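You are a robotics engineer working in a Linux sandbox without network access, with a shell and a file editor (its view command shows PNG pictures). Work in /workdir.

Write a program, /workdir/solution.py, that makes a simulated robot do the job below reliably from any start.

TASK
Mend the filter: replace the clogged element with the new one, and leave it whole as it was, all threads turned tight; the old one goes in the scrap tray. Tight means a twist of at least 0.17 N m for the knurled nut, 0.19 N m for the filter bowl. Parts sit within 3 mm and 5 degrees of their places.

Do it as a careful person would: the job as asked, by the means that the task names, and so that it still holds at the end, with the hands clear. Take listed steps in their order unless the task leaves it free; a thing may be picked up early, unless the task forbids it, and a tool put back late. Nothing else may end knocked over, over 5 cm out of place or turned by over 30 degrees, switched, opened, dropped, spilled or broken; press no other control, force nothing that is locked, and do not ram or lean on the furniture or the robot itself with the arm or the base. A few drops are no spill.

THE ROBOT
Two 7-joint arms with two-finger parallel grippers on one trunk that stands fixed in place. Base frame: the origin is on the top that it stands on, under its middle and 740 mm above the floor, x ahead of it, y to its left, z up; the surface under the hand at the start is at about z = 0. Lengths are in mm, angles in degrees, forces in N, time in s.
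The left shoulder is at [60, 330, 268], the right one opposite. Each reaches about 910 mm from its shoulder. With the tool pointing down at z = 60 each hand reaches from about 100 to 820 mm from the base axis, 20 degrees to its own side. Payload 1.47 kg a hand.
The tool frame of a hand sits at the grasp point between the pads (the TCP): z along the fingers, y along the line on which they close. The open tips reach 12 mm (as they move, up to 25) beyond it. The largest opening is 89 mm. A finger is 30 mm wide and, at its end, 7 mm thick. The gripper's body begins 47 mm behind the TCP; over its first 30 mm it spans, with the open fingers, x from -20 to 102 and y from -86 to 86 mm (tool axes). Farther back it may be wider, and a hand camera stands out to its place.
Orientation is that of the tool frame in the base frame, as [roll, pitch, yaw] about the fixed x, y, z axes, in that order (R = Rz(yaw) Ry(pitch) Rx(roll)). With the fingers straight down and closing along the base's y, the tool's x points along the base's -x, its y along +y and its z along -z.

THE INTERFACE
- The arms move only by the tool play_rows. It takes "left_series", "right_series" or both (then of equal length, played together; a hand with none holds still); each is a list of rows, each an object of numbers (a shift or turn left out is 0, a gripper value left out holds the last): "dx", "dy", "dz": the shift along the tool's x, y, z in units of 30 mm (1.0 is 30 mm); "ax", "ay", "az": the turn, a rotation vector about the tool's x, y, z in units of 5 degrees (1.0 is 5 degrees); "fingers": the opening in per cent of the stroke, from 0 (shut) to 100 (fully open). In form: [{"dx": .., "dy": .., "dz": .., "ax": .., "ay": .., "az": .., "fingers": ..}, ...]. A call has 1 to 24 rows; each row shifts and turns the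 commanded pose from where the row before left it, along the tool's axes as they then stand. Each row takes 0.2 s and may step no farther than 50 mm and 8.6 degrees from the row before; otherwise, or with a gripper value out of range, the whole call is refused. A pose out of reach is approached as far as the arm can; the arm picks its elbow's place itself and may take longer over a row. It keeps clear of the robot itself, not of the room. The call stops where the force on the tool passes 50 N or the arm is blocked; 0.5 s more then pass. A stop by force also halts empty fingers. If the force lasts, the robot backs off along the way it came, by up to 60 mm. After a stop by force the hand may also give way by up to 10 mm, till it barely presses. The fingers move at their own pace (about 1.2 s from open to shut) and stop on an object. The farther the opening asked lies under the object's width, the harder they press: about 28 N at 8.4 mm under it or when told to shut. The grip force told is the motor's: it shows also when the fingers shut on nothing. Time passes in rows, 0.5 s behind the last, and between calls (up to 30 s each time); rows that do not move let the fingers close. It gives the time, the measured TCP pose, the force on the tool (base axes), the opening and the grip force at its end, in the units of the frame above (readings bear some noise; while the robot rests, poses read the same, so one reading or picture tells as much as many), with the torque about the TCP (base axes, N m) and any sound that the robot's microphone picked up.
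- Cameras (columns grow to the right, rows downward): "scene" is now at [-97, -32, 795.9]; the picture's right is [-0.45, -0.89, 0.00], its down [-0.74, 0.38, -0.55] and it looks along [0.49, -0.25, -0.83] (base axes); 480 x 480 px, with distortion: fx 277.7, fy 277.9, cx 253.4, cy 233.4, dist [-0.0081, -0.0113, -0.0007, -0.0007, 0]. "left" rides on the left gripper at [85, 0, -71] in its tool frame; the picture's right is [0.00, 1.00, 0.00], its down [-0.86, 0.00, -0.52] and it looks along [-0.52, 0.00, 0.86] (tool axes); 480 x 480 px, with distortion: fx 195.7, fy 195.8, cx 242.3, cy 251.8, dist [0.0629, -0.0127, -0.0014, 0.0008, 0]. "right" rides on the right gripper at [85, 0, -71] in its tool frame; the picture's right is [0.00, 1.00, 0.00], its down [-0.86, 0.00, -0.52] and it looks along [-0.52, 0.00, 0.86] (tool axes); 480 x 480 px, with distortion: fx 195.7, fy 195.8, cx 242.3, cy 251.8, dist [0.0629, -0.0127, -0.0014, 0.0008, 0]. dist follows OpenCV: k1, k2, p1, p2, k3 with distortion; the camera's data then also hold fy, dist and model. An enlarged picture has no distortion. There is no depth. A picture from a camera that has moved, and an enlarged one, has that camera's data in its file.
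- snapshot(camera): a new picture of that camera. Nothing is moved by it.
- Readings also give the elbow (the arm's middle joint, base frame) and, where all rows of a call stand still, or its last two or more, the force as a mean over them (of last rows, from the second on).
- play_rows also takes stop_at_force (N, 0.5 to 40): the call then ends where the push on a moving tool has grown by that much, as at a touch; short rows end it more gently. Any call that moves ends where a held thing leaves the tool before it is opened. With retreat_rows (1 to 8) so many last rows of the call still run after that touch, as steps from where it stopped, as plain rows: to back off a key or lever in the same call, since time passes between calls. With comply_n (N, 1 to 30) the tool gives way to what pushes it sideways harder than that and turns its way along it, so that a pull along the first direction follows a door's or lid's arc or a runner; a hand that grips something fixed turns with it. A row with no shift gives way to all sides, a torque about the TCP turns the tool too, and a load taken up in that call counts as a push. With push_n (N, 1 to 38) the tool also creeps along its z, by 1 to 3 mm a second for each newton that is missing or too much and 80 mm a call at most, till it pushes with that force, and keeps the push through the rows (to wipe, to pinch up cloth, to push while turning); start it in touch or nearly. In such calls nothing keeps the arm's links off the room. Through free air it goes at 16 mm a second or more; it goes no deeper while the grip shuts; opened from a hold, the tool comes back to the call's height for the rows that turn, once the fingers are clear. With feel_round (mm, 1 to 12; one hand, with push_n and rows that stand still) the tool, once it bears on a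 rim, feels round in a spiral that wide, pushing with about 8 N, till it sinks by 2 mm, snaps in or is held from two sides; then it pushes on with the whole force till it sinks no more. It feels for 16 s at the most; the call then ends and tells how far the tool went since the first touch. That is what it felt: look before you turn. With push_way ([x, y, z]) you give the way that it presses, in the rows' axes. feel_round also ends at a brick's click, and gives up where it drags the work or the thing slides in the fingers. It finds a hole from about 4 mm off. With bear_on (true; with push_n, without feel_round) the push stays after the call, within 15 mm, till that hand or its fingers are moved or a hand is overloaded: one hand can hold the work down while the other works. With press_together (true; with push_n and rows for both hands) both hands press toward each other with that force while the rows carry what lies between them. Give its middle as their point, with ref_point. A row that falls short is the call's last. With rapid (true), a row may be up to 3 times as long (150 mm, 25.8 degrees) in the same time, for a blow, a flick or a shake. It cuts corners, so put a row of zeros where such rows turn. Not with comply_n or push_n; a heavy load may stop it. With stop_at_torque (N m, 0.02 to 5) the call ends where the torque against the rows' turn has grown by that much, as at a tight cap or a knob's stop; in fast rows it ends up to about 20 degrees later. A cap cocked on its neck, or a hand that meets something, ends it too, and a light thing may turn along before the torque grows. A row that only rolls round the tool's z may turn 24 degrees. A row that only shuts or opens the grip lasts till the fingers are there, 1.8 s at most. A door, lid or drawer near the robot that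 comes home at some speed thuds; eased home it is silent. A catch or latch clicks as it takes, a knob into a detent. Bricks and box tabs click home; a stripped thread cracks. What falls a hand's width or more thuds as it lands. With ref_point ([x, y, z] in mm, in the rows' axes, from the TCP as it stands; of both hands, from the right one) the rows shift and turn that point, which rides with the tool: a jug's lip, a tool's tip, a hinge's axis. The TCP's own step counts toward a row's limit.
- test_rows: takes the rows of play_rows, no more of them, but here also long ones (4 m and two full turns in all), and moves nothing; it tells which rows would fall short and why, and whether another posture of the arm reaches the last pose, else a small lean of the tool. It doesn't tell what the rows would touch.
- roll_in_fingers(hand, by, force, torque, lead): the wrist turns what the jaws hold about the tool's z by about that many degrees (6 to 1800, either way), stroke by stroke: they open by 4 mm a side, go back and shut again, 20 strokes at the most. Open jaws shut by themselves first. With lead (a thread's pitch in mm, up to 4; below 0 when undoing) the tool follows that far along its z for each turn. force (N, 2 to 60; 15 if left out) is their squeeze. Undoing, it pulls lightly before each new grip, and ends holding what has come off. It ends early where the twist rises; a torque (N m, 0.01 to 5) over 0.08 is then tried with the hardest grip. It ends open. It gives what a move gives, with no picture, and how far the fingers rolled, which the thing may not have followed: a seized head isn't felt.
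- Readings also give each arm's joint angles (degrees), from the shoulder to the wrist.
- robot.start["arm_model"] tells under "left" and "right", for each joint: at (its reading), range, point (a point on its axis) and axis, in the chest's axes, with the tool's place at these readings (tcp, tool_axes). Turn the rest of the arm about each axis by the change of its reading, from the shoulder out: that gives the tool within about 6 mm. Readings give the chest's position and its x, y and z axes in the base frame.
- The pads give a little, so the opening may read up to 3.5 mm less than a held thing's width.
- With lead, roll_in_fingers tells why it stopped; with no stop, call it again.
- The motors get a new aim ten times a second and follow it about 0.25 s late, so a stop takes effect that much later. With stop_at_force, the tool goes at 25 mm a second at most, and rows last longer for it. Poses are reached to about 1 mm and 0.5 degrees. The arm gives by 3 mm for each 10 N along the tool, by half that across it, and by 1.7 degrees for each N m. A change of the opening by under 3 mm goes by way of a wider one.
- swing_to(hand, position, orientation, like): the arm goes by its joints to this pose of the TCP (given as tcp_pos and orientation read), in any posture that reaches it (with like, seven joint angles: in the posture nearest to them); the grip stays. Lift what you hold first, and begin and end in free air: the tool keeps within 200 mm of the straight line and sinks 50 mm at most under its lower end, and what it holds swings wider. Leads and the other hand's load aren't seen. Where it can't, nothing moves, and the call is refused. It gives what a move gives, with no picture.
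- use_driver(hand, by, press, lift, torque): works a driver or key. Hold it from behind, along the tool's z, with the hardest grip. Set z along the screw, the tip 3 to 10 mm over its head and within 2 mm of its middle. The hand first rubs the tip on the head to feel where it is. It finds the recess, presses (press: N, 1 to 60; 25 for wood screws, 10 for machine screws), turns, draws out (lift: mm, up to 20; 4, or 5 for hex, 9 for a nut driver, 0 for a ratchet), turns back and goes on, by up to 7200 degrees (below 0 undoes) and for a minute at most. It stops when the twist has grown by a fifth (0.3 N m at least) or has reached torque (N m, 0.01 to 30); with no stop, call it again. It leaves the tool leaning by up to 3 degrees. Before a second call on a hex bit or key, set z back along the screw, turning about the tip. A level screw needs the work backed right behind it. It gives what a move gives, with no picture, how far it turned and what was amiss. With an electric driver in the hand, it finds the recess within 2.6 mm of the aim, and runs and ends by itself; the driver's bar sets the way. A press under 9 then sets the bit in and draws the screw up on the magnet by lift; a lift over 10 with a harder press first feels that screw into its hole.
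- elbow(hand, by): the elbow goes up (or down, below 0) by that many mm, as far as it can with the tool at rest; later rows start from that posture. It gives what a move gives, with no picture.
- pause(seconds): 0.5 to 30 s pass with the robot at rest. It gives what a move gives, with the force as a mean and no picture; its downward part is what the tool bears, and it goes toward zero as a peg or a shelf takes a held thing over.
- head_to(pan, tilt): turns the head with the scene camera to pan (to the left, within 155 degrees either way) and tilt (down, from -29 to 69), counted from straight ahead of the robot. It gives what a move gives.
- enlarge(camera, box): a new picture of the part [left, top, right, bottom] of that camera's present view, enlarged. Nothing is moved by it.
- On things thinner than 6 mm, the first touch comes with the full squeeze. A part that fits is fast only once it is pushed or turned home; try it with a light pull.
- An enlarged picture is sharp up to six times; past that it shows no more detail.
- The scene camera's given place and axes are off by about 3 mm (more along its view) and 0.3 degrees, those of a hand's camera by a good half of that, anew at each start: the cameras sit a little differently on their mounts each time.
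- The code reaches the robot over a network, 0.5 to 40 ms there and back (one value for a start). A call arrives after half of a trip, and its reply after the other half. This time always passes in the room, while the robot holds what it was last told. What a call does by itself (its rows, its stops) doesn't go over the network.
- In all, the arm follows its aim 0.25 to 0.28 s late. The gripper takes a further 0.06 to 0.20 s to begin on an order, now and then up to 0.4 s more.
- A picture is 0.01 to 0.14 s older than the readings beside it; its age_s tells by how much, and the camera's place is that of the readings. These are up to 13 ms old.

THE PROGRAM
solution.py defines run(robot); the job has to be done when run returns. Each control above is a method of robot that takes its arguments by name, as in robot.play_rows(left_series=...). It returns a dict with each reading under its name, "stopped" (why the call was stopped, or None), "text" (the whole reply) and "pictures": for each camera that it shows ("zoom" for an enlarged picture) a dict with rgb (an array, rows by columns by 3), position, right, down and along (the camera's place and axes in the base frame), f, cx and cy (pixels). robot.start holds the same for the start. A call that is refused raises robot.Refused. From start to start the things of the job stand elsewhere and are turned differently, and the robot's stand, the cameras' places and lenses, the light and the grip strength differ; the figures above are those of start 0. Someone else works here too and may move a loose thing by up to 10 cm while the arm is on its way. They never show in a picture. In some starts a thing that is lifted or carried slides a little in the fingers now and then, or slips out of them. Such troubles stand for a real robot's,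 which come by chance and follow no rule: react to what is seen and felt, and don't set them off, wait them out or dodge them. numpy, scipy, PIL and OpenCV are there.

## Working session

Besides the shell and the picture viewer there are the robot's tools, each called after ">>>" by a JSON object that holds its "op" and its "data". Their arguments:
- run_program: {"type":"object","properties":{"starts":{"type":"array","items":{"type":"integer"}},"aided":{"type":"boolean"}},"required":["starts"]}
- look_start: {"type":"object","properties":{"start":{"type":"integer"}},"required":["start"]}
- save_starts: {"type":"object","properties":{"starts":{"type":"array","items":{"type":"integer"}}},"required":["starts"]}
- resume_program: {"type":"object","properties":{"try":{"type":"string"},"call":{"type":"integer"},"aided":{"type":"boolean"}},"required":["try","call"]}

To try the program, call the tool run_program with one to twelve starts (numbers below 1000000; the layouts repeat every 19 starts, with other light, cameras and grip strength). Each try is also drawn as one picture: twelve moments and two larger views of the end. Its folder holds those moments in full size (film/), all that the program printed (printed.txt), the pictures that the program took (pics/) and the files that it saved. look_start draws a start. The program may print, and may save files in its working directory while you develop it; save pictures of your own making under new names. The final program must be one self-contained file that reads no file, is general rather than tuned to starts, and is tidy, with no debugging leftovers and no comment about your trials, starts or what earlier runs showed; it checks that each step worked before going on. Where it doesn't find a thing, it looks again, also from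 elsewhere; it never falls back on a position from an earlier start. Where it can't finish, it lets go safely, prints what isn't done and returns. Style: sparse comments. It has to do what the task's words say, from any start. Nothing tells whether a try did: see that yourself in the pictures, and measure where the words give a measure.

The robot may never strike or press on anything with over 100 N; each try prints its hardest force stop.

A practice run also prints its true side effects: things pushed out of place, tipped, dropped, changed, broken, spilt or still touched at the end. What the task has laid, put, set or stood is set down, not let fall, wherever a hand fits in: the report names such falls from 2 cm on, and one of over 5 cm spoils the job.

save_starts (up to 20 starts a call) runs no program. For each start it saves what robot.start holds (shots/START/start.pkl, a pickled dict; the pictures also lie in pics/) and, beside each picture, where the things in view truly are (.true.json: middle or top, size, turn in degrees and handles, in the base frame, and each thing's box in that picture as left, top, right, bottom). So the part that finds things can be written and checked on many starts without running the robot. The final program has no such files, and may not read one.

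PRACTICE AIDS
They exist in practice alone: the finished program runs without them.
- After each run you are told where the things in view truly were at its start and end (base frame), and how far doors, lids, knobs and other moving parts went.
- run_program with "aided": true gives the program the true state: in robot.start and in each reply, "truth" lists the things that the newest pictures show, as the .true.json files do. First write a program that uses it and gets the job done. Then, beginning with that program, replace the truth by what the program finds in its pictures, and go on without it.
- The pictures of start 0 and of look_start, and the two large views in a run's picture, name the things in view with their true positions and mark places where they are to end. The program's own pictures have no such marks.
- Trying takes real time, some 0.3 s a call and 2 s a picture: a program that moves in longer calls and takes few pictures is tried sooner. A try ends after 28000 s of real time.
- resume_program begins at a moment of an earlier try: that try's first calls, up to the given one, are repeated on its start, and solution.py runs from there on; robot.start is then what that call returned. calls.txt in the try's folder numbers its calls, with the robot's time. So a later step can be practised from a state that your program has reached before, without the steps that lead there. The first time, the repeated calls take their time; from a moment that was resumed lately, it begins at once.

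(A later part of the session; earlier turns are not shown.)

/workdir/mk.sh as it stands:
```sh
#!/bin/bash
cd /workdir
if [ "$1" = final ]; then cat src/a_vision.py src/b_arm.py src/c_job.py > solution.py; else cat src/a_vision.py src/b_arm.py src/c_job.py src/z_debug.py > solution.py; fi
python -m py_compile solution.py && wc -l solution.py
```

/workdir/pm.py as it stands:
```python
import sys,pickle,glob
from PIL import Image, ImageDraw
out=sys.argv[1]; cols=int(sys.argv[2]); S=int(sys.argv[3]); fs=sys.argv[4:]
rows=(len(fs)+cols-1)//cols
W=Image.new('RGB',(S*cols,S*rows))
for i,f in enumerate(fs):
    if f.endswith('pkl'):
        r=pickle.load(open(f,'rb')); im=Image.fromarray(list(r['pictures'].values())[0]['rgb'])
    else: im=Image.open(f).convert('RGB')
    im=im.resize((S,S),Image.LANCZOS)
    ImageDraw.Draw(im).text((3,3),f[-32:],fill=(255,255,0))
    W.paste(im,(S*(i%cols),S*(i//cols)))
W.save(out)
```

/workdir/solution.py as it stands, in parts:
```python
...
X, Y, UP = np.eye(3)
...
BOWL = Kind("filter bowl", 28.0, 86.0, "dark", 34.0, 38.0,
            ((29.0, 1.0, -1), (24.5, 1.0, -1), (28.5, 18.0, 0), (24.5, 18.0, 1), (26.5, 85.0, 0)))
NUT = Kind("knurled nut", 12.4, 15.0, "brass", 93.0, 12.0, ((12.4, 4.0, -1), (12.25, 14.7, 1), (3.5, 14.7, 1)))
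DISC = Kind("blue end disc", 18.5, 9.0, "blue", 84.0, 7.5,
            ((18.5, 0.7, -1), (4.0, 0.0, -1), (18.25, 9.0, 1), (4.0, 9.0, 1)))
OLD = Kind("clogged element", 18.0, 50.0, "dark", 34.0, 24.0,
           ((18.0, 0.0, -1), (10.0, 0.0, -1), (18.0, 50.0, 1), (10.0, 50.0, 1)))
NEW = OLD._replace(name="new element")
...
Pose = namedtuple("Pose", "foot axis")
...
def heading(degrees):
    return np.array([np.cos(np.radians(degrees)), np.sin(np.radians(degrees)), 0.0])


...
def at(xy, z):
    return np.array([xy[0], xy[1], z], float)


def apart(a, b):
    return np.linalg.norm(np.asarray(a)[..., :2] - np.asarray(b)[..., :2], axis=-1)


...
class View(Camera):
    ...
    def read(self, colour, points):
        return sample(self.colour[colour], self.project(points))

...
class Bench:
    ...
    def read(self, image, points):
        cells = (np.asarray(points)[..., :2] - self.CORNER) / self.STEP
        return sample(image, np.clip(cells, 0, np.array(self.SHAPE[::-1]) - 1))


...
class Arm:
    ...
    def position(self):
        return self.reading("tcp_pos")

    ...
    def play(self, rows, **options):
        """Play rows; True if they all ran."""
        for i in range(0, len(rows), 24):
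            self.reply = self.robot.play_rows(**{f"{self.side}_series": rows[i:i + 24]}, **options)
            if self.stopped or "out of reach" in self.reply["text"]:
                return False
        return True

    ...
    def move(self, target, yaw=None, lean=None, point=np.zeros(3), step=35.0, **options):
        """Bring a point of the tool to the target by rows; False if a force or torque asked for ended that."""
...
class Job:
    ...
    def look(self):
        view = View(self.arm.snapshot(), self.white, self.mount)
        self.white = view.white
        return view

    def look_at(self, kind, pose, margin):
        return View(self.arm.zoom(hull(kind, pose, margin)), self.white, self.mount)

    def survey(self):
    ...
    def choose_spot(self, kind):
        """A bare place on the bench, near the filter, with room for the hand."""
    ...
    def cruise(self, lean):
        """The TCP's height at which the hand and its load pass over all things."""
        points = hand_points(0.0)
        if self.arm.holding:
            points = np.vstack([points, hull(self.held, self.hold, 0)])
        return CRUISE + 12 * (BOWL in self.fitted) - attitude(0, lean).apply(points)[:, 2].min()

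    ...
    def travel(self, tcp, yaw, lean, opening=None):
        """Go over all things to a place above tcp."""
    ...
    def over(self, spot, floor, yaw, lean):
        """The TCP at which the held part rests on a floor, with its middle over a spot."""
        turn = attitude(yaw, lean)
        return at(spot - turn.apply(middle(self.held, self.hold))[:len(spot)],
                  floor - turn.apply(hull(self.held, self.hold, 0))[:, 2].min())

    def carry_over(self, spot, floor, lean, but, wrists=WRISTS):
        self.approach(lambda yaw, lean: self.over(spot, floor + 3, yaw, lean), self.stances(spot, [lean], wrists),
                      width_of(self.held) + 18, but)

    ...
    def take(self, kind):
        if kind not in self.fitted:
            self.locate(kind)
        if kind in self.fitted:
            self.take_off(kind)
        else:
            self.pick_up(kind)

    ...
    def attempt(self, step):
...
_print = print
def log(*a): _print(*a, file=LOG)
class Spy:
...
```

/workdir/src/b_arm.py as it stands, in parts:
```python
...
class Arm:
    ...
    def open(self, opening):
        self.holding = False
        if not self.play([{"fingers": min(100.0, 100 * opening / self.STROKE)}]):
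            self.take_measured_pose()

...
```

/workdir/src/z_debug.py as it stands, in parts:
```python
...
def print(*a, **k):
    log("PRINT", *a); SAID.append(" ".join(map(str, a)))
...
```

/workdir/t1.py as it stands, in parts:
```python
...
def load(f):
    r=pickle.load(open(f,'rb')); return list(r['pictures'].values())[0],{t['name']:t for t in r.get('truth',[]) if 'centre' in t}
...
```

```bash
cd /workdir && sed -n 470,490p runs/020_start0/log.txt | cut -d'#' -f1 | cut -c1-260
```

```text
   find_on_rod -> True
>> locate blue end disc
281 swing 372.2 0 296.4 -133.6 193.2 / -179.9 -0.1 34.7 F 0.0 -0.6 0.4 Tz -0.03 o 88.7 0.0 J1 -2.9 el -292.2 |  
282 swing 373.3 0 238.4 -74.7 215.6 / 179.7 -0.3 55.0 F 0.3 0.1 -0.2 Tz -0.02 o 88.7 0.0 J1 10.2 el -326.7 |  
283 snapshot [('new e', [335.0, -204.0, 59.0], 0), ('blue ', [185.0, -45.0, 5.0], 0), ('knurl', [255.0, -85.0, 8.0], 0), ('filte', [335.0, 25.0, 43.0], 0), ('clogg', [326.0, -394.0, 29.0], 0), ('scrap', [325.0, -395.0, 15.0], 0)]
284 enlarge [('new e', [335.0, -204.0, 59.0], 0), ('blue ', [185.0, -45.0, 5.0], 0), ('knurl', [255.0, -85.0, 8.0], 0), ('filte', [335.0, 25.0, 43.0], 0), ('clogg', [326.0, -394.0, 29.0], 0), ('scrap', [325.0, -395.0, 15.0], 0)]
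   fit blue end disc [185.4 -44.9   4.5] [  0.   0. 100.] 0.96
   fit blue end disc [186.1 -44.2  18.5] [92. 40.  0.] 0.3
>> pick_up blue end disc
>> approach
285 play_ 375.8 1 238.8 -75.0 215.3 / -180.0 -0.2 54.8 F 0.7 -0.3 0.2 Tz 0.04 o 58.8 0.1 J1 10.1 el -325.9 |  
286 swing 376.8 0 185.6 -44.4 146.3 / 180.0 0.0 46.4 F -0.6 -0.3 -0.5 Tz -0.02 o 58.8 0.0 J1 14.5 el -329.2 |  
287 test_rows every row is in reach
   stance w 20 lean 0
288 play_ 381.0 18 185.5 -44.8 57.9 / 179.9 0.1 46.3 F -0.1 -0.2 0.1 Tz -0.05 o 58.8 0.0 J1 6.2 el -293.0 |  
289 enlarge [('new e', [335.0, -204.0, 59.0], 0), ('blue ', [219.0, -22.0, 5.0], 0), ('knurl', [255.0, -85.0, 8.0], 0), ('filte', [335.0, 25.0, 43.0], 0), ('clogg', [326.0, -394.0, 29.0], 0), ('scrap', [325.0, -395.0, 15.0], 0)]
   fit blue end disc [188.4 -37.7   4.5] [  0.   0. 100.] 0.08
PRINT Trying again: the blue end disc isn't where it was.
>> locate blue end disc
290 play_ 382.7 5 185.6 -45.4 146.5 / 180.0 0.0 46.3 F 0.0 0.6 -0.2 Tz 0.02 o 58.8 0.0 J1 14.9 el -331.3 |  
291 play_ 384.0 1 185.6 -45.4 146.3 / 180.0 0.0 46.3 F -0.9 -0.8 -0.4 Tz 0.0 o 88.7 0.0 J1 14.8 el -328.1 |  
```

```bash
cd /workdir && python pm.py pics/v1.png 2 480 runs/020_start18/p0236.pkl runs/020_start18/p0237.pkl runs/020_start18/p0247.pkl runs/020_start18/p0248.pkl; grep -n "park\|set_down\|PRINT\|pick_up" runs/020_start12/log.txt | head -24
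```

```text
94:>> park
106:>> set_down
244:>> park
255:>> set_down
289:>> park
301:>> set_down
346:>> set_down
380:>> pick_up new element
441:>> pick_up blue end disc
501:>> pick_up knurled nut
520:>> park
536:>> set_down
567:>> pick_up knurled nut
577:PRINT Trying again: the knurled nut isn't where it was.
588:>> pick_up knurled nut
598:PRINT Trying again: the knurled nut isn't where it was.
609:>> pick_up knurled nut
619:PRINT Trying again: the knurled nut isn't where it was.
630:>> pick_up knurled nut
640:PRINT Trying again: the knurled nut isn't where it was.
651:>> pick_up knurled nut
661:PRINT Trying again: the knurled nut isn't where it was.
672:>> pick_up knurled nut
682:PRINT Trying again: the knurled nut isn't where it was.
```

View /workdir/pics/v1.png

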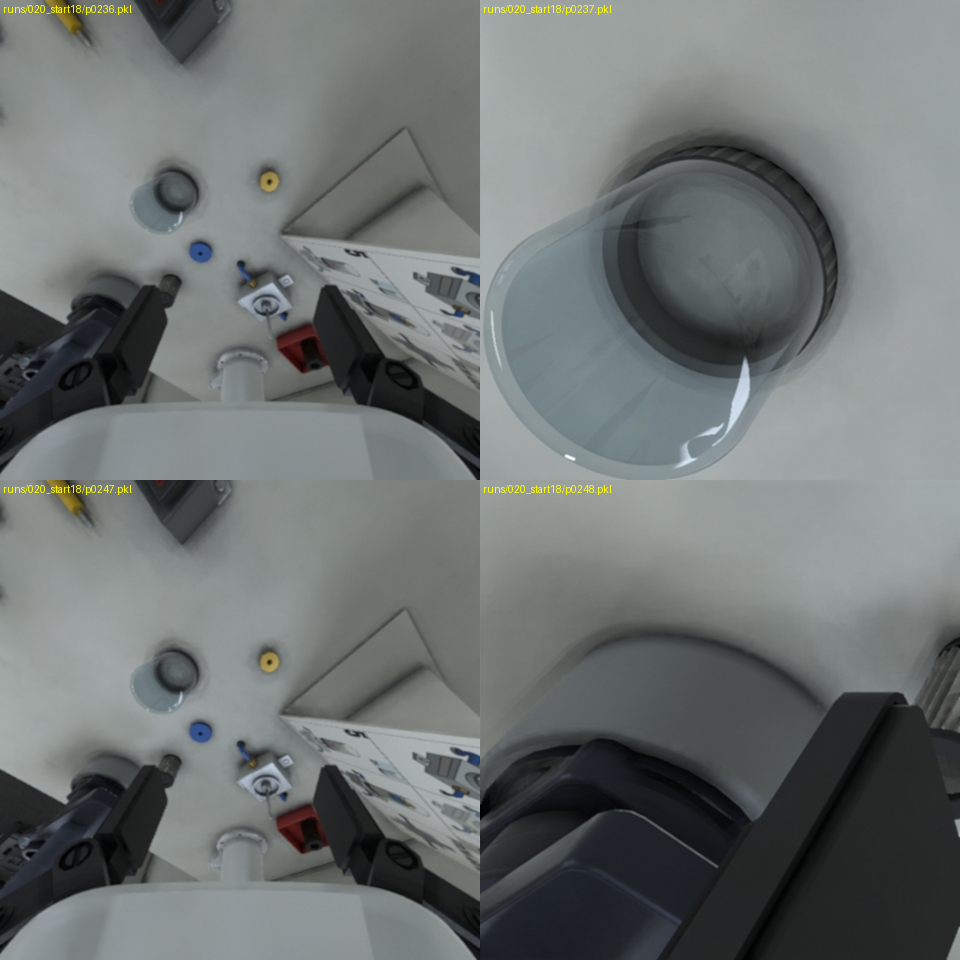

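```bash
cd /workdir && sed -n 492,580p runs/020_start12/log.txt | grep -v "^[0-9]* swing" | sed "s/('new e[^)]*), //; s/('blue [^)]*), //; s/, ('filte.*//" | cut -d'#' -f1 | cut -c1-170
```

```text
   find_on_rod -> True
>> locate knurled nut
303 snapshot [('knurl', [326.0, -166.0, 8.0], 0)
304 enlarge [('knurl', [326.0, -166.0, 8.0], 0)
   fit knurled nut [ 325.  -167.5    7.5] [   0.    0. -100.] 0.94
   fit knurled nut [ 325.8 -167.1    7.5] [  0.   0. 100.] 0.93
   fit knurled nut [ 335.7 -181.4   12.4] [ 32. -95.   0.] 0.23
>> pick_up knurled nut
>> approach
305 play_ 419.4 1 326.6 -165.8 214.5 / 179.9 -0.2 31.7 F 0.9 0.3 -0.1 Tz 0.01 o 46.5 0.0 J1 -12.8 el -262.8 |  
308 test_rows every row is in reach
   stance w -29 lean 30
309 play_ 425.9 17 328.0 -161.4 67.7 / -179.9 29.9 61.6 F 0.5 -0.4 0.0 Tz 0.03 o 46.5 0.1 J1 -69.3 el -168.0 |  
310 enlarge [('knurl', [326.0, -166.0, 8.0], 0)
   fit knurled nut [ 323.5 -171.3    7.5] [   0.    0. -100.] 0.61
311 play_ 426.8 1 326.9 -165.5 67.9 / -179.9 29.9 61.7 F 1.2 0.5 0.1 Tz 0.0 o 46.5 0.0 J1 -68.5 el -171.4 |  
>> grip knurled nut
312 play_ 429.0 8 326.0 -166.4 31.4 / -179.9 29.9 61.7 F 0.3 -0.1 -1.6 Tz -0.04 o 46.5 0.1 J1 -74.9 el -147.9 |  
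313 play_ 430.3 1 326.1 -166.3 31.1 / -179.8 29.9 61.7 F 0.3 0.8 0.0 Tz 0.02 o 24.7 27.7 J1 -75.0 el -146.4 |  
   hold [ 3.1  0.  16.8] -150.1
>> measure_hold
314 enlarge [('knurl', [325.0, -167.0, 8.0], 1)
   fit knurled nut [ 325.7 -167.7   10.7] [  -1.   -0. -100.] 0.77
   hold [ 5.2  0.  11.9] -150.4 mid [ 325.4 -167.5   10.7] True
>> park
>> choose_spot knurled nut
   choose_spot -> [ 325.5 -165.6    0. ]
315 play_ 432.4 6 327.0 -165.5 150.5 / -179.8 30.0 61.7 F 0.0 -0.3 -1.3 Tz 0.02 o 24.7 28.0 J1 -49.5 el -215.3 |  
318 snapshot [('knurl', [272.0, -148.0, 127.0], 1)
>> approach
319 play_ 437.0 1 273.4 -148.6 152.4 / 179.8 29.8 -18.2 F -1.3 -0.3 -0.2 Tz 0.0 o 24.7 28.1 J1 -45.4 el -195.1 |  
325 test_rows every row is in reach
   stance w 113 lean -60
>> set_down
>> measure_hold
326 enlarge [('knurl', [326.0, -169.0, 152.0], 90)
   fit knurled nut [ 326.7 -166.8  147.6] [ 20. -98.  -4.] 0.71
   hold [ 2.9 -0.  14.8] -152.6 mid [ 326.  -166.9  147.6] True
327 play_ 444.5 1 321.0 -143.5 152.2 / 179.5 -62.4 -78.0 F -0.7 0.0 0.5 Tz 0.05 o 24.7 28.0 J1 -54.8 el -151.1 |  
328 play_ 449.5 22 320.1 -142.6 47.3 / 179.6 -62.4 -78.0 F -0.8 0.3 -0.8 Tz -0.01 o 24.7 28.3 J1 -65.5 el -93.7 |  
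>> measure_hold
329 enlarge [('knurl', [325.0, -166.0, 47.0], 92)
   fit knurled nut [ 324.8 -163.7   42.9] [ 20. -98.  -1.] 0.71
   hold [ 2.9 -0.  14.8] -152.6 mid [ 324.5 -164.1   43. ] True
330 play_ 453.7 24 321.0 -144.4 25.0 / 179.6 -62.4 -78.0 F -0.7 -0.4 -0.4 Tz -0.01 o 24.7 28.2 J1 -67.2 el -86.4 | stopped in row 18 (right hand): the force on the tool c
>> measure_hold
331 enlarge [('knurl', [326.0, -168.0, 25.0], 92)
   fit knurled nut [ 325.8 -165.2   21.5] [ 20. -98.   0.] 0.72
   hold [ 2.9 -0.  14.8] -152.6 mid [ 325.4 -165.9   20.7] True
332 play_ 455.1 1 321.0 -144.5 25.0 / 179.6 -62.4 -78.0 F -0.3 0.1 1.6 Tz 0.01 o 42.8 0.1 J1 -67.2 el -86.4 |  
333 play_ 456.0 2 318.7 -143.8 48.4 / 179.6 -62.3 -78.0 F 0.3 -0.1 0.3 Tz 0.01 o 42.8 0.1 J1 -64.3 el -98.7 |  
>> locate knurled nut
334 play_ 457.7 6 321.4 -144.2 149.0 / 179.6 -62.2 -78.0 F 0.0 0.2 -0.5 Tz 0.01 o 42.8 0.1 J1 -54.5 el -147.5 |  
335 play_ 459.2 1 321.5 -144.3 148.8 / -179.7 -62.6 -78.6 F 1.1 0.3 0.3 Tz -0.04 o 88.9 0.1 J1 -54.5 el -147.2 |  
341 snapshot [('knurl', [324.0, -169.0, 13.0], 90)
342 enlarge [('knurl', [324.0, -169.0, 13.0], 90)
   fit knurled nut [ 327.1 -169.     7.5] [   0.    0. -100.] 0.54
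   fit knurled nut [ 327.2 -166.2    7.5] [  0.   0. 100.] 0.46
   fit knurled nut [ 319.4 -169.6   12.4] [ -7. 100.   0.] 0.45
>> pick_up knurled nut
>> approach
343 play_ 469.0 1 325.4 -166.2 215.3 / 180.0 -0.2 31.7 F -0.1 0.0 -0.5 Tz -0.01 o 46.6 0.2 J1 -11.2 el -272.2 |  
346 test_rows every row is in reach
   stance w -29 lean 30
347 play_ 475.5 17 330.6 -162.5 67.3 / 179.8 29.9 60.8 F 0.5 -0.6 -0.2 Tz 0.01 o 46.6 0.1 J1 -70.0 el -166.1 |  
348 enlarge [('knurl', [324.0, -169.0, 13.0], 90)
   fit knurled nut [ 322.6 -172.5    7.5] [   0.    0. -100.] 0.3
PRINT Trying again: the knurled nut isn't where it was.
>> locate knurled nut
349 play_ 477.1 5 330.6 -164.2 151.7 / 179.8 29.7 60.8 F 0.7 -0.4 0.3 Tz 0.0 o 46.6 0.1 J1 -50.6 el -218.0 |  
350 play_ 478.6 1 330.4 -164.0 151.5 / 179.8 29.8 60.8 F -0.3 -0.5 -0.9 Tz 0.0 o 88.8 0.1 J1 -50.7 el -217.2 |  
```

```bash
cd /workdir && python pm.py pics/v1.png 3 400 runs/020_start12/p0304.pkl runs/020_start12/p0310.pkl runs/020_start12/p0314.pkl runs/020_start12/p0331.pkl runs/020_start12/p0342.pkl runs/020_start12/p0348.pkl
```

```text
(no output)
```

View /workdir/pics/v1.png

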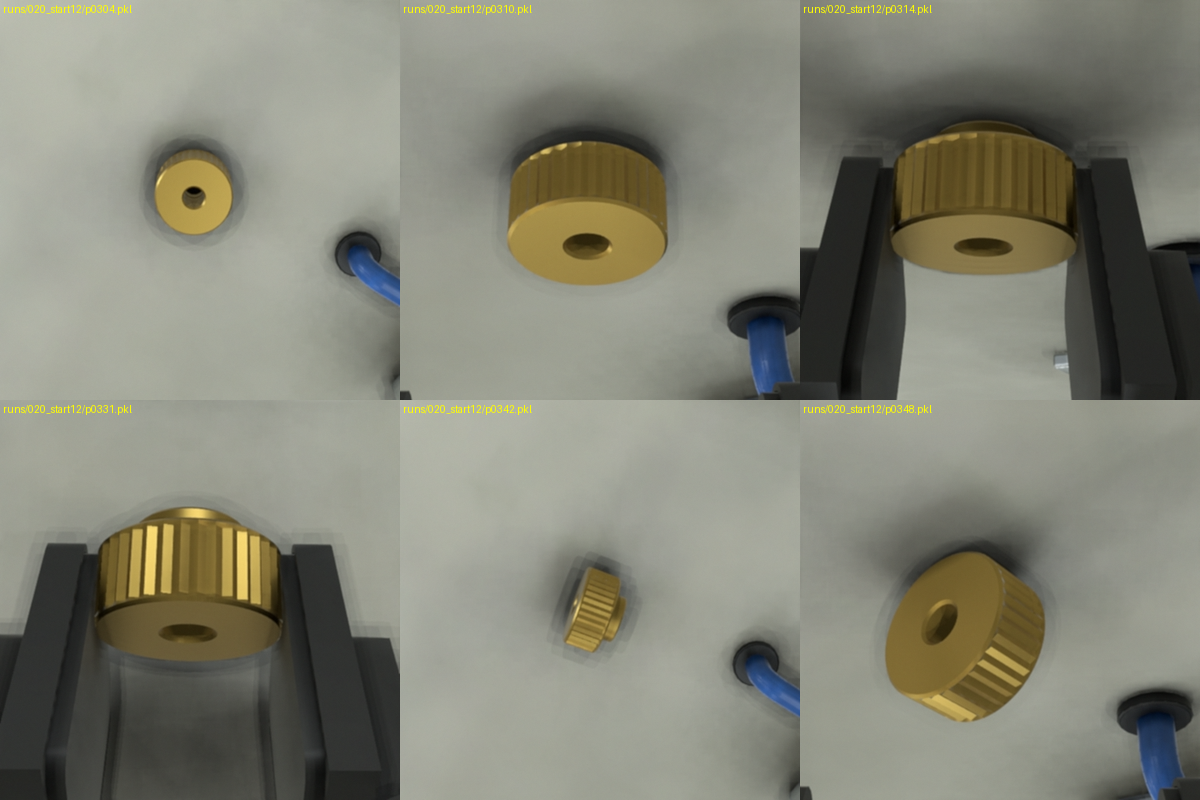

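```bash
cd /workdir && python - <<'EOF'
import pickle
r=pickle.load(open('runs/020_start12/p0342.pkl','rb'))
for t in r['truth']: print(t)
print({k:v for k,v in r['pictures']['zoom'].items() if k!='rgb'})
EOF
cat resume_head.py; grep -l "slipped\|left the tool" runs/*/log.txt
```

```text
{'name': 'new element', 'centre': [335.0, -305.0, 59.0], 'size': [36.0, 36.0, 50.0], 'yaw': 50.0, 'tilt': 0, 'foot_top_z': [34.0, 84.0]}
{'name': 'blue end disc', 'centre': [335.0, -305.0, 89.0], 'size': [37.0, 37.0, 9.0], 'yaw': -80.0, 'tilt': 0, 'foot_top_z': [84.0, 93.0]}
{'name': 'knurled nut', 'centre': [324.0, -169.0, 13.0], 'size': [25.0, 25.0, 15.0], 'yaw': -169.0, 'tilt': 90, 'foot_top_z': [-5.0, 30.0]}
{'name': 'filter bowl', 'centre': [185.0, -57.0, 43.0], 'size': [58.0, 58.0, 86.0], 'yaw': -52.0, 'tilt': 0, 'foot_top_z': [0.0, 86.0]}
{'name': 'clogged element', 'centre': [325.0, -496.0, 29.0], 'size': [36.0, 36.0, 50.0], 'yaw': -127.0, 'tilt': 0, 'foot_top_z': [4.0, 54.0]}
{'name': 'scrap tray', 'top': [325.0, -495.0, 4.0], 'size': [112.0, 82.0], 'yaw': -90.0}
{'name': 'leaflet', 'centre': [555.0, -328.0, 133.0], 'size': [420.0, 193.0, 265.0], 'yaw': -77.0, 'tilt': 0, 'foot_top_z': [0.0, 265.0]}
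{'name': 'yellow plug', 'centre': [367.0, 99.0, 6.0], 'size': [13.0, 13.0, 52.0], 'yaw': -180.0, 'tilt': 90, 'foot_top_z': [-1.0, 14.0]}
{'name': 'green plug', 'centre': [227.0, 121.0, 6.0], 'size': [13.0, 13.0, 48.0], 'yaw': 180.0, 'tilt': 90, 'foot_top_z': [-1.0, 14.0]}
{'name': 'purple plug', 'centre': [296.0, 151.0, 7.0], 'size': [17.0, 13.0, 47.0], 'yaw': -180.0, 'tilt': 90, 'foot_top_z': [0.0, 13.0]}
{'name': 'scrap tray', 'centre': [325.0, -495.0, 15.0], 'size': [120.0, 90.0, 30.0], 'yaw': -90.0, 'tilt': 0, 'foot_top_z': [0.0, 30.0]}
{'name': 'red plug', 'centre': [262.0, 181.0, 6.0], 'size': [13.0, 13.0, 48.0], 'yaw': 180.0, 'tilt': 90, 'foot_top_z': [-1.0, 14.0]}
{'name': 'wiring chart', 'centre': [624.0, 365.0, 133.0], 'size': [420.0, 193.0, 265.0], 'yaw': -90.0, 'tilt': 0, 'foot_top_z': [0.0, 265.0]}
{'name': 'blue plug', 'centre': [331.0, 199.0, 7.0], 'size': [17.0, 13.0, 51.0], 'yaw': -180.0, 'tilt': 90, 'foot_top_z': [0.0, 13.0]}
{'position': array([ 398. , -121.8,  285.4]), 'right': array([ 0.5253, -0.8509,  0.    ]), 'down': array([-0.73  , -0.4506,  0.5139]), 'along': array([-0.4374, -0.2699, -0.8579]), 'f': 1047.5, 'cx': 231.1, 'cy': 502.4, 'age_s': 0.05}

import pickle
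class Fake:
    def __init__(s, robot, n): s.r, s.Refused, s.start = robot, robot.Refused, pickle.load(open(f"/workdir/shots/{n}/start.pkl", "rb"))
    def __getattr__(s, n): return getattr(s.r, n)
def extra(reply): return [l for l in reply["text"].split("\n") if not l.startswith(("time_s", "left_", "right_", "chest", "head pan")) and "allow a turn" not in l]
runs/014_start3/log.txt
```

```bash
cd /workdir && cat > src/x_drop.py <<'EOF'

_resting = resting_poses
def resting_poses(kind, centre, floor): return _resting(kind, centre, floor)[:1]
def run(robot):
    spy = Spy(robot); job = Job(spy); arm = job.arm
    rng = np.random.default_rng(int(abs(arm.position[0] * 10)))
    try:
        job.survey()
        for kind in (BOWL, NUT, DISC, OLD, NEW):
            job.attempt(lambda: job.take(kind))
            spot = job.choose_spot(kind)
            lean = float(rng.choice([-45, -55, 35, 45]))
            job.travel(at(spot, 0), arm.azimuth(spot) - 10, lean)
            if kind is NUT: arm.move(arm.aim - 40 * UP)
            arm.open(89); arm.play([{}] * 10)
            job.look()
            t = spy.truth[kind.name]
            _print(kind.name[:6], lean, round(job.cruise(lean)), "moved", round(apart(t["centre"], spot)), "z", t["centre"][2], "tilt", t["tilt"], end="; ")
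            job.loose[kind] = Pose(at(t["centre"], 0), UP)
        for kind in (BOWL, NUT, DISC, OLD, NEW):
            c = np.array(spy.truth[kind.name]["centre"])
            if c[2] < 0: continue
            azimuth = np.clip(arm.azimuth(c), -25, 55)
            near = arm.shoulder + np.clip(apart(c, arm.shoulder), 280, 420) * heading(azimuth)
            for wrist, z in ((0, 215), (80, 250), (-70, 250)):
                job.travel(at(near, z) + np.r_[rng.normal(0, 25, 2), 0], azimuth - wrist, 0.0)
                log("SHOT", kind.name, spy.n + 1)
                job.look()
                try: job.look_at(kind, Pose(c - kind.height / 2 * UP + np.r_[rng.normal(0, 4, 2), 0], UP), 26)
                except Setback: pass
    except Exception:
        _print(traceback.format_exc()[-400:])
EOF
./mk.sh && cat src/x_drop.py >> solution.py
```

```text
1242 solution.py
```

>>> {"op": "run_program", "data": {"starts": [4,5,6,7,8,10], "aided": true}}

```text
start 4: the program ran to its end; ended at 259 s after 182 calls; force stops 0; side effects: filter disc is still touched; picture: runs/021_start4/film.png
truly, at the start (base frame, mm): new element middle [264.0, -64.0, 25.0], turned -146.0 degrees; blue end disc middle [335.0, -205.0, 89.0], turned -90.0 degrees; knurled nut middle [335.0, -205.0, 101.0], turned -90.0 degrees; filter bowl middle [335.0, -205.0, 77.0], turned -90.0 degrees; clogged element middle [335.0, -205.0, 59.0], turned -90.0 degrees; scrap tray top [325.0, -395.0, 4.0], turned -90.0 degrees; scrap tray middle [325.0, -395.0, 15.0], turned -90.0 degrees; leaflet middle [511.0, -258.0, 133.0], turned -88.0 degrees
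truly, at the end (base frame, mm): new element middle [264.0, -64.0, 25.0], turned -146.0 degrees; blue end disc middle [312.0, -152.0, 132.0], turned -79.0 degrees; knurled nut middle [345.0, -67.0, 8.0], turned -18.0 degrees; filter bowl middle [276.0, 67.0, 29.0], turned -175.0 degrees; clogged element middle [335.0, -205.0, 59.0], turned -90.0 degrees; scrap tray top [325.0, -395.0, 4.0], turned -90.0 degrees; leaflet middle [511.0, -258.0, 133.0], turned -88.0 degrees; scrap tray middle [325.0, -395.0, 15.0], turned -90.0 degrees; yellow plug middle [367.0, 199.0, 6.0], turned -180.0 degrees; green plug middle [227.0, 221.0, 6.0], turned 180.0 degrees; purple plug middle [296.0, 251.0, 7.0], turned -180.0 degrees; blue plug middle [331.0, 299.0, 7.0], turned -180.0 degrees; wiring chart middle [624.0, 465.0, 133.0], turned -90.0 degrees; red plug middle [262.0, 281.0, 6.0], turned 180.0 degrees
filter 45.0 161 moved 89 z 29.0 tilt 91; knurle 35.0 150 moved 10 z 8.0 tilt 0; s)[0].tolist())
                                     ^^^^^^^^^^^^^^^^^^^^^^^^^^^^^^^^^^^^^^^^^^^^^^^^^^
  File "solution.py", line 1194, in call
    r = f(**kw)
    return self._answer()
           ~~~~~~~~~~~~^^
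Refused: it found no way there; nothing moved

start 5: the program ran to its end; ended at 248 s after 183 calls; force stops 0; side effects: filter disc is still touched; picture: runs/021_start5/film.png
truly, at the start (base frame, mm): new element middle [192.0, -104.0, 25.0], turned -103.0 degrees; blue end disc middle [285.0, -155.0, 89.0], turned -90.0 degrees; knurled nut middle [285.0, -155.0, 101.0], turned -90.0 degrees; filter bowl middle [285.0, -155.0, 77.0], turned -90.0 degrees; clogged element middle [285.0, -155.0, 59.0], turned -90.0 degrees; scrap tray top [275.0, -345.0, 4.0], turned -90.0 degrees; leaflet middle [516.0, -230.0, 133.0], turned -102.0 degrees; scrap tray middle [275.0, -345.0, 15.0], turned -90.0 degrees; yellow plug middle [317.0, 249.0, 6.0], turned -180.0 degrees
truly, at the end (base frame, mm): new element middle [192.0, -104.0, 25.0], turned -103.0 degrees; blue end disc middle [255.0, -96.0, 133.0], turned -77.0 degrees; knurled nut middle [400.0, -30.0, 8.0], turned -72.0 degrees; filter bowl middle [254.0, 46.0, 43.0], turned -79.0 degrees; clogged element middle [285.0, -155.0, 59.0], turned -90.0 degrees; scrap tray top [275.0, -345.0, 4.0], turned -90.0 degrees; scrap tray middle [275.0, -345.0, 15.0], turned -90.0 degrees; leaflet middle [516.0, -230.0, 133.0], turned -102.0 degrees; yellow plug middle [317.0, 249.0, 6.0], turned -180.0 degrees; green plug middle [177.0, 271.0, 6.0], turned 180.0 degrees; purple plug middle [246.0, 301.0, 7.0], turned -180.0 degrees; wiring chart middle [574.0, 515.0, 133.0], turned -90.0 degrees; blue plug middle [281.0, 349.0, 7.0], turned -180.0 degrees
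filter 35.0 150 moved 36 z 43.0 tilt 0; knurle -45.0 150 moved 29 z 8.0 tilt 0; s)[0].tolist())
                                     ^^^^^^^^^^^^^^^^^^^^^^^^^^^^^^^^^^^^^^^^^^^^^^^^^^
  File "solution.py", line 1194, in call
    r = f(**kw)
    return self._answer()
           ~~~~~~~~~~~~^^
Refused: it found no way there; nothing moved

start 6: the program ran to its end; ended at 96 s after 68 calls; force stops 0; side effects: filter bowl is still touched; picture: runs/021_start6/film.png
truly, at the start (base frame, mm): new element middle [278.0, -61.0, 25.0], turned -157.0 degrees; blue end disc middle [335.0, -205.0, 89.0], turned -90.0 degrees; knurled nut middle [335.0, -205.0, 101.0], turned -90.0 degrees; filter bowl middle [335.0, -205.0, 77.0], turned -90.0 degrees; clogged element middle [335.0, -205.0, 59.0], turned -90.0 degrees; scrap tray top [325.0, -395.0, 4.0], turned -90.0 degrees; scrap tray middle [325.0, -395.0, 15.0], turned -90.0 degrees; leaflet middle [511.0, -239.0, 133.0], turned -88.0 degrees; yellow plug middle [367.0, 199.0, 6.0], turned -180.0 degrees
truly, at the end (base frame, mm): new element middle [278.0, -61.0, 25.0], turned -157.0 degrees; blue end disc middle [335.0, -205.0, 89.0], turned -90.0 degrees; knurled nut middle [335.0, -205.0, 101.0], turned -90.0 degrees; filter bowl middle [255.0, -32.0, 175.0], turned -45.0 degrees; clogged element middle [335.0, -205.0, 59.0], turned -90.0 degrees; scrap tray top [325.0, -395.0, 4.0], turned -90.0 degrees; green plug middle [227.0, 221.0, 6.0], turned 180.0 degrees; yellow plug middle [367.0, 199.0, 6.0], turned -180.0 degrees; leaflet middle [511.0, -239.0, 133.0], turned -88.0 degrees; purple plug middle [296.0, 251.0, 7.0], turned -180.0 degrees; red plug middle [262.0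, 281.0, 6.0], turned 180.0 degrees; blue plug middle [331.0, 299.0, 7.0], turned -180.0 degrees; scrap tray middle [325.0, -395.0, 15.0], turned -90.0 degrees; wiring chart middle [624.0, 465.0, 133.0], turned -90.0 degrees
s)[0].tolist())
                                     ^^^^^^^^^^^^^^^^^^^^^^^^^^^^^^^^^^^^^^^^^^^^^^^^^^
  File "solution.py", line 1194, in call
    r = f(**kw)
    return self._answer()
           ~~~~~~~~~~~~^^
Refused: it found no way there; nothing moved

start 7: the program ran to its end; ended at 96 s after 67 calls; force stops 0; side effects: none; picture: runs/021_start7/film.png
truly, at the start (base frame, mm): new element middle [343.0, -74.0, 25.0], turned -64.0 degrees; blue end disc middle [285.0, -155.0, 89.0], turned -90.0 degrees; knurled nut middle [285.0, -155.0, 101.0], turned -90.0 degrees; filter bowl middle [285.0, -155.0, 77.0], turned -90.0 degrees; clogged element middle [285.0, -155.0, 59.0], turned -90.0 degrees; scrap tray top [275.0, -345.0, 4.0], turned -90.0 degrees; scrap tray middle [275.0, -345.0, 15.0], turned -90.0 degrees; leaflet middle [532.0, -282.0, 133.0], turned -96.0 degrees
truly, at the end (base frame, mm): new element middle [343.0, -74.0, 25.0], turned -64.0 degrees; blue end disc middle [285.0, -155.0, 89.0], turned -90.0 degrees; knurled nut middle [285.0, -155.0, 101.0], turned -90.0 degrees; filter bowl middle [379.0, 50.0, 29.0], turned -43.0 degrees; clogged element middle [285.0, -155.0, 59.0], turned -90.0 degrees; scrap tray top [275.0, -345.0, 4.0], turned -90.0 degrees; yellow plug middle [317.0, 249.0, 6.0], turned -180.0 degrees; green plug middle [177.0, 271.0, 6.0], turned 180.0 degrees; purple plug middle [246.0, 301.0, 7.0], turned -180.0 degrees; leaflet middle [532.0, -282.0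, 133.0], turned -96.0 degrees; scrap tray middle [275.0, -345.0, 15.0], turned -90.0 degrees; red plug middle [212.0, 331.0, 6.0], turned 180.0 degrees; blue plug middle [281.0, 349.0, 7.0], turned -180.0 degrees; wiring chart middle [574.0, 515.0, 133.0], turned -90.0 degrees
^^
  File "solution.py", line 897, in travel
    arm.swing(at(tcp, max(z, tcp[2])), yaw, lean)
    ~~~~~~~~~^^^^^^^^^^^^^^^^^^^^^^^^^^^^^^^^^^^^
  File "solution.py", line 564, in swing
    self.check(not self.stopped)
    ~~~~~~~~~~^^^^^^^^^^^^^^^^^^
  File "solution.py", line 537, in check
    raise Slip("the part slipped out of the fingers")
<run_path>.Slip: the part slipped out of the fingers

start 8: the program ran to its end; ended at 94 s after 68 calls; force stops 0; side effects: filter bowl is still touched; picture: runs/021_start8/film.png
truly, at the start (base frame, mm): new element middle [376.0, -77.0, 25.0], turned 7.0 degrees; blue end disc middle [335.0, -155.0, 89.0], turned -90.0 degrees; knurled nut middle [335.0, -155.0, 101.0], turned -90.0 degrees; filter bowl middle [335.0, -155.0, 77.0], turned -90.0 degrees; clogged element middle [335.0, -155.0, 59.0], turned -90.0 degrees; scrap tray top [325.0, -345.0, 4.0], turned -90.0 degrees; leaflet middle [577.0, -97.0, 133.0], turned -89.0 degrees; scrap tray middle [325.0, -345.0, 15.0], turned -90.0 degrees; yellow plug middle [367.0, 249.0, 6.0], turned -180.0 degrees
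truly, at the end (base frame, mm): new element middle [376.0, -77.0, 25.0], turned 7.0 degrees; blue end disc middle [335.0, -155.0, 89.0], turned -90.0 degrees; knurled nut middle [335.0, -155.0, 101.0], turned -90.0 degrees; filter bowl middle [267.0, -9.0, 174.0], turned -53.0 degrees; clogged element middle [335.0, -155.0, 59.0], turned -90.0 degrees; scrap tray top [325.0, -345.0, 4.0], turned -90.0 degrees; leaflet middle [577.0, -97.0, 133.0], turned -89.0 degrees; yellow plug middle [367.0, 249.0, 6.0], turned -180.0 degrees; green plug middle [227.0, 271.0, 6.0], turned 180.0 degrees; purple plug middle [296.0, 301.0, 7.0], turned -180.0 degrees; scrap tray middle [325.0, -345.0, 15.0], turned -90.0 degrees; red plug middle [262.0, 331.0, 6.0], turned 180.0 degrees; blue plug middle [331.0, 349.0, 7.0], turned -180.0 degrees
s)[0].tolist())
                                     ^^^^^^^^^^^^^^^^^^^^^^^^^^^^^^^^^^^^^^^^^^^^^^^^^^
  File "solution.py", line 1194, in call
    r = f(**kw)
    return self._answer()
           ~~~~~~~~~~~~^^
Refused: it found no way there; nothing moved

start 10: the program ran to its end; ended at 272 s after 200 calls; force stops 0; side effects: filter old is still touched; picture: runs/021_start10/film.png
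truly, at the start (base frame, mm): new element middle [191.0, 5.0, 25.0], turned -139.0 degrees; blue end disc middle [285.0, -155.0, 89.0], turned -90.0 degrees; knurled nut middle [285.0, -155.0, 101.0], turned -90.0 degrees; filter bowl middle [285.0, -155.0, 77.0], turned -90.0 degrees; clogged element middle [285.0, -155.0, 59.0], turned -90.0 degrees; scrap tray top [275.0, -345.0, 4.0], turned -90.0 degrees; scrap tray middle [275.0, -345.0, 15.0], turned -90.0 degrees; leaflet middle [540.0, -142.0, 133.0], turned -92.0 degrees
truly, at the end (base frame, mm): new element middle [191.0, 5.0, 25.0], turned -139.0 degrees; blue end disc middle [408.0, -38.0, 5.0], turned -4.0 degrees; knurled nut middle [317.0, -29.0, 8.0], turned -31.0 degrees; filter bowl middle [299.0, 93.0, 29.0], turned -32.0 degrees; clogged element middle [258.0, -117.0, 151.0], turned -80.0 degrees; scrap tray top [275.0, -345.0, 4.0], turned -90.0 degrees; scrap tray middle [275.0, -345.0, 15.0], turned -90.0 degrees; leaflet middle [540.0, -142.0, 133.0], turned -92.0 degrees; yellow plug middle [317.0, 249.0, 6.0], turned -180.0 degrees; green plug middle [177.0, 271.0, 6.0], turned 180.0 degrees; wiring chart middle [574.0, 515.0, 133.0], turned -90.0 degrees; blue plug middle [281.0, 349.0, 7.0], turned -180.0 degrees
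filter 45.0 161 moved 19 z 29.0 tilt 91; knurle 45.0 161 moved 28 z 8.0 tilt 0; blue e -45.0 150 moved 29 z 5.0 tilt 0; s)[0].tolist())
                                     ^^^^^^^^^^^^^^^^^^^^^^^^^^^^^^^^^^^^^^^^^^^^^^^^^^
  File "solution.py", line 1194, in call
    r = f(**kw)
    return self._answer()
           ~~~~~~~~~~~~^^
Refused: it found no way there; nothing moved
```

```bash
cd /workdir && for s in 4 5 6 8 10; do grep -B2 REFUSED runs/021_start$s/log.txt | sed 's/ F .*#//' | cut -c1-330; echo; done; tail -8 runs/021_start7/log.txt | cut -c1-330
```

```text
180 play_ 257.7 1 335.0 -204.9 154.3 / 179.9 0.0 14.4 [-18.7, -37.1, 42.3, 154.7, 28.5, 57.9, -13.2] [-64.5, -249.8, 525.7]
181 swing 259.0 0 306.9 -154.5 153.6 / -179.8 -13.6 25.4 [2.1, -47.2, 38.7, 165.6, 36.9, 45.8, -15.6] [-126.7, -302.8, 498.1]
182 swing_to REFUSED it found no way there; nothing moved {'hand': 'right', 'position': [270.6552993375206, -109.49514863705451, 153.65102280970245], 'orientation': [180.0, -27.500000000000007, 36.25610849458657], 'like': [10.901428055241546, -65.44606041061319, 53.60733637294643, 173.85441973753134, 64.77175214241728, 43.890077

181 play_ 247.1 1 284.9 -154.8 153.3 / -180.0 -0.1 28.0 [-2.0, -40.7, 39.4, 157.7, 28.8, 59.2, -13.8] [-99.6, -292.2, 516.9]
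182 swing 248.2 0 250.8 -100.0 152.9 / -179.9 -15.0 40.2 [10.8, -54.4, 46.0, 166.4, 46.7, 50.3, -22.0] [-157.4, -332.4, 466.5]
183 swing_to REFUSED it found no way there; nothing moved {'hand': 'right', 'position': [203.68953565868551, -52.104667558322774, 153.41030418588167], 'orientation': [180.0, -29.999999999999993, 52.64189902785896], 'like': [23.028885375934493, -69.67218844640135, 59.64535333475702, 173.3594274727442, 73.79267600448682, 46.406421

66 swing 94.3 0 305.5 -121.6 198.6 / -179.9 -14.8 95.0 [0.8, -37.8, 28.7, 152.8, 36.0, 61.3, -87.7] [-82.6, -306.8, 528.2]
67 swing 95.5 0 252.0 -46.1 198.5 / 179.8 -30.0 78.7 [14.4, -50.0, 35.2, 163.5, 61.2, 49.6, -71.6] [-139.3, -351.6, 490.1]
68 swing_to REFUSED it found no way there; nothing moved {'hand': 'right', 'position': [174.36366452260364, 15.408770106216025, 198.6250671906362], 'orientation': [180.0, -45.0, 61.65553136494137], 'like': [28.744147206815057, -66.80052007933729, 64.51295253075132, 169.1120558434331, 90.95394285752508, 32.763228633887515, -42.38

66 swing 92.9 0 308.0 -86.8 197.5 / -180.0 -14.9 99.2 [1.7, -32.5, 32.7, 148.9, 36.6, 58.9, -87.5] [-59.3, -305.4, 536.8]
67 swing 94.2 0 264.7 -21.8 197.7 / 179.9 -30.2 78.6 [13.2, -42.3, 38.1, 159.2, 62.3, 44.7, -71.8] [-109.5, -335.8, 513.3]
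68 swing_to REFUSED it found no way there; nothing moved {'hand': 'right', 'position': [204.758821271182, 34.48657912305299, 197.53665909018855], 'orientation': [180.0, -45.0, 58.32551777665944], 'like': [17.928973877603706, -60.24303353532886, 67.75384418475662, 163.17009768925587, 95.0267307697929, 29.75221307490823, -48.15978

198 play_ 271.0 1 285.3 -154.0 174.8 / -179.8 10.1 28.0 [-12.5, -35.2, 45.0, 147.1, 24.9, 72.1, -13.9] [-66.3, -262.5, 529.5]
199 swing 272.2 0 253.3 -120.6 175.1 / -179.9 -8.5 37.1 [11.0, -51.4, 36.7, 161.9, 33.1, 58.3, -15.7] [-144.6, -337.6, 484.3]
200 swing_to REFUSED it found no way there; nothing moved {'hand': 'right', 'position': [215.57485920216527, -94.96652021266513, 175.07638802732083], 'orientation': [180.0, -26.66666666666667, 46.48759289847679], 'like': [15.366886461194879, -84.91116110519653, 51.764187986331216, 173.99999999999736, 64.15849593225519, 65.064592

   hold [-0.1 -0.  70.8] -0.1 mid [ 284.1 -154.9   87.3] True
63 play_ 89.9 7 284.2 -153.6 184.2 / -179.9 0.0 124.8 F -0.2 -0.2 -0.3 Tz -0.01 o 55.8 27.3 J1 23.9 el -372.7 |  # [23.9, -35.9, 13.5, 155.3, 9.1, 60.2, -94.5] [-64.5, -372.7, 535.8]
>> choose_spot filter bowl
   choose_spot -> [274.8  75.6   0. ]
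64 play_ 90.6 1 285.1 -154.1 198.4 / -180.0 -0.1 124.8 F -0.2 -0.3 -0.6 Tz 0.03 o 55.8 26.9 J1 23.8 el -372.3 |  # [23.8, -36.8, 12.9, 153.5, 8.7, 62.9, -94.6] [-67.7, -372.3, 531.2]
65 swing 92.1 0 297.9 -83.0 198.2 / -179.9 11.9 100.7 F -0.8 0.8 -0.9 Tz -0.02 o 55.8 27.0 J1 -3.0 el -286.9 |  # [-3.0, -26.4, 49.9, 137.9, 10.7, 66.9, -62.8] [-37.9, -286.9, 545.8]
66 swing 94.3 0 294.9 -4.5 197.7 / -180.0 23.4 76.5 F -1.3 0.1 0.0 Tz 0.0 o 0.0 17.9 J1 -50.4 el -186.5 | stopped (right hand): the held thing left the tool; the commanded pose is now the measured one heard: thud # [-50.4, -28.1, 98.5, 112.1, 15.5, 85.0, -36.7] [5.5, -186.5, 521.7]
67 play_ 96.0 1 294.8 -4.6 197.6 / -180.0 23.4 76.5 F 0.6 0.0 -0.2 Tz 0.0 o 66.3 0.1 J1 -50.4 el -186.5 |  # [-50.4, -28.1, 98.4, 112.1, 15.5, 85.0, -36.8] [5.5, -186.5, 521.7]
```

```bash
cd /workdir && python - <<'EOF'
s=open('src/x_drop.py').read()
s=s.replace("""            lean = float(rng.choice([-45, -55, 35, 45]))
            job.travel(at(spot, 0), arm.azimuth(spot) - 10, lean)
            if kind is NUT: arm.move(arm.aim - 40 * UP)
            arm.open(89); arm.play([{}] * 10)
""","""            lean = {BOWL: 45.0, NUT: -75.0, DISC: -75.0, OLD: 50.0, NEW: 50.0}[kind]
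            try:
                job.carry_over(spot, 0.0, lean, [kind])
                arm.move(job.over(spot, 60.0 if kind is not BOWL else 30.0, arm.yaw, arm.lean))
            except (Setback, Stuck) as e: _print(e, end="; ")
            arm.open(89); arm.play([{}] * 10)
            job.travel(at(spot, 220), arm.azimuth(spot) - 10, 0.0)
""").replace("_print(traceback.format_exc()[-400:])","_print(traceback.format_exc()[-100:]); log(traceback.format_exc())")
open('src/x_drop.py','w').write(s)
EOF
./mk.sh && cat src/x_drop.py >> solution.py
```

```text
1242 solution.py
```

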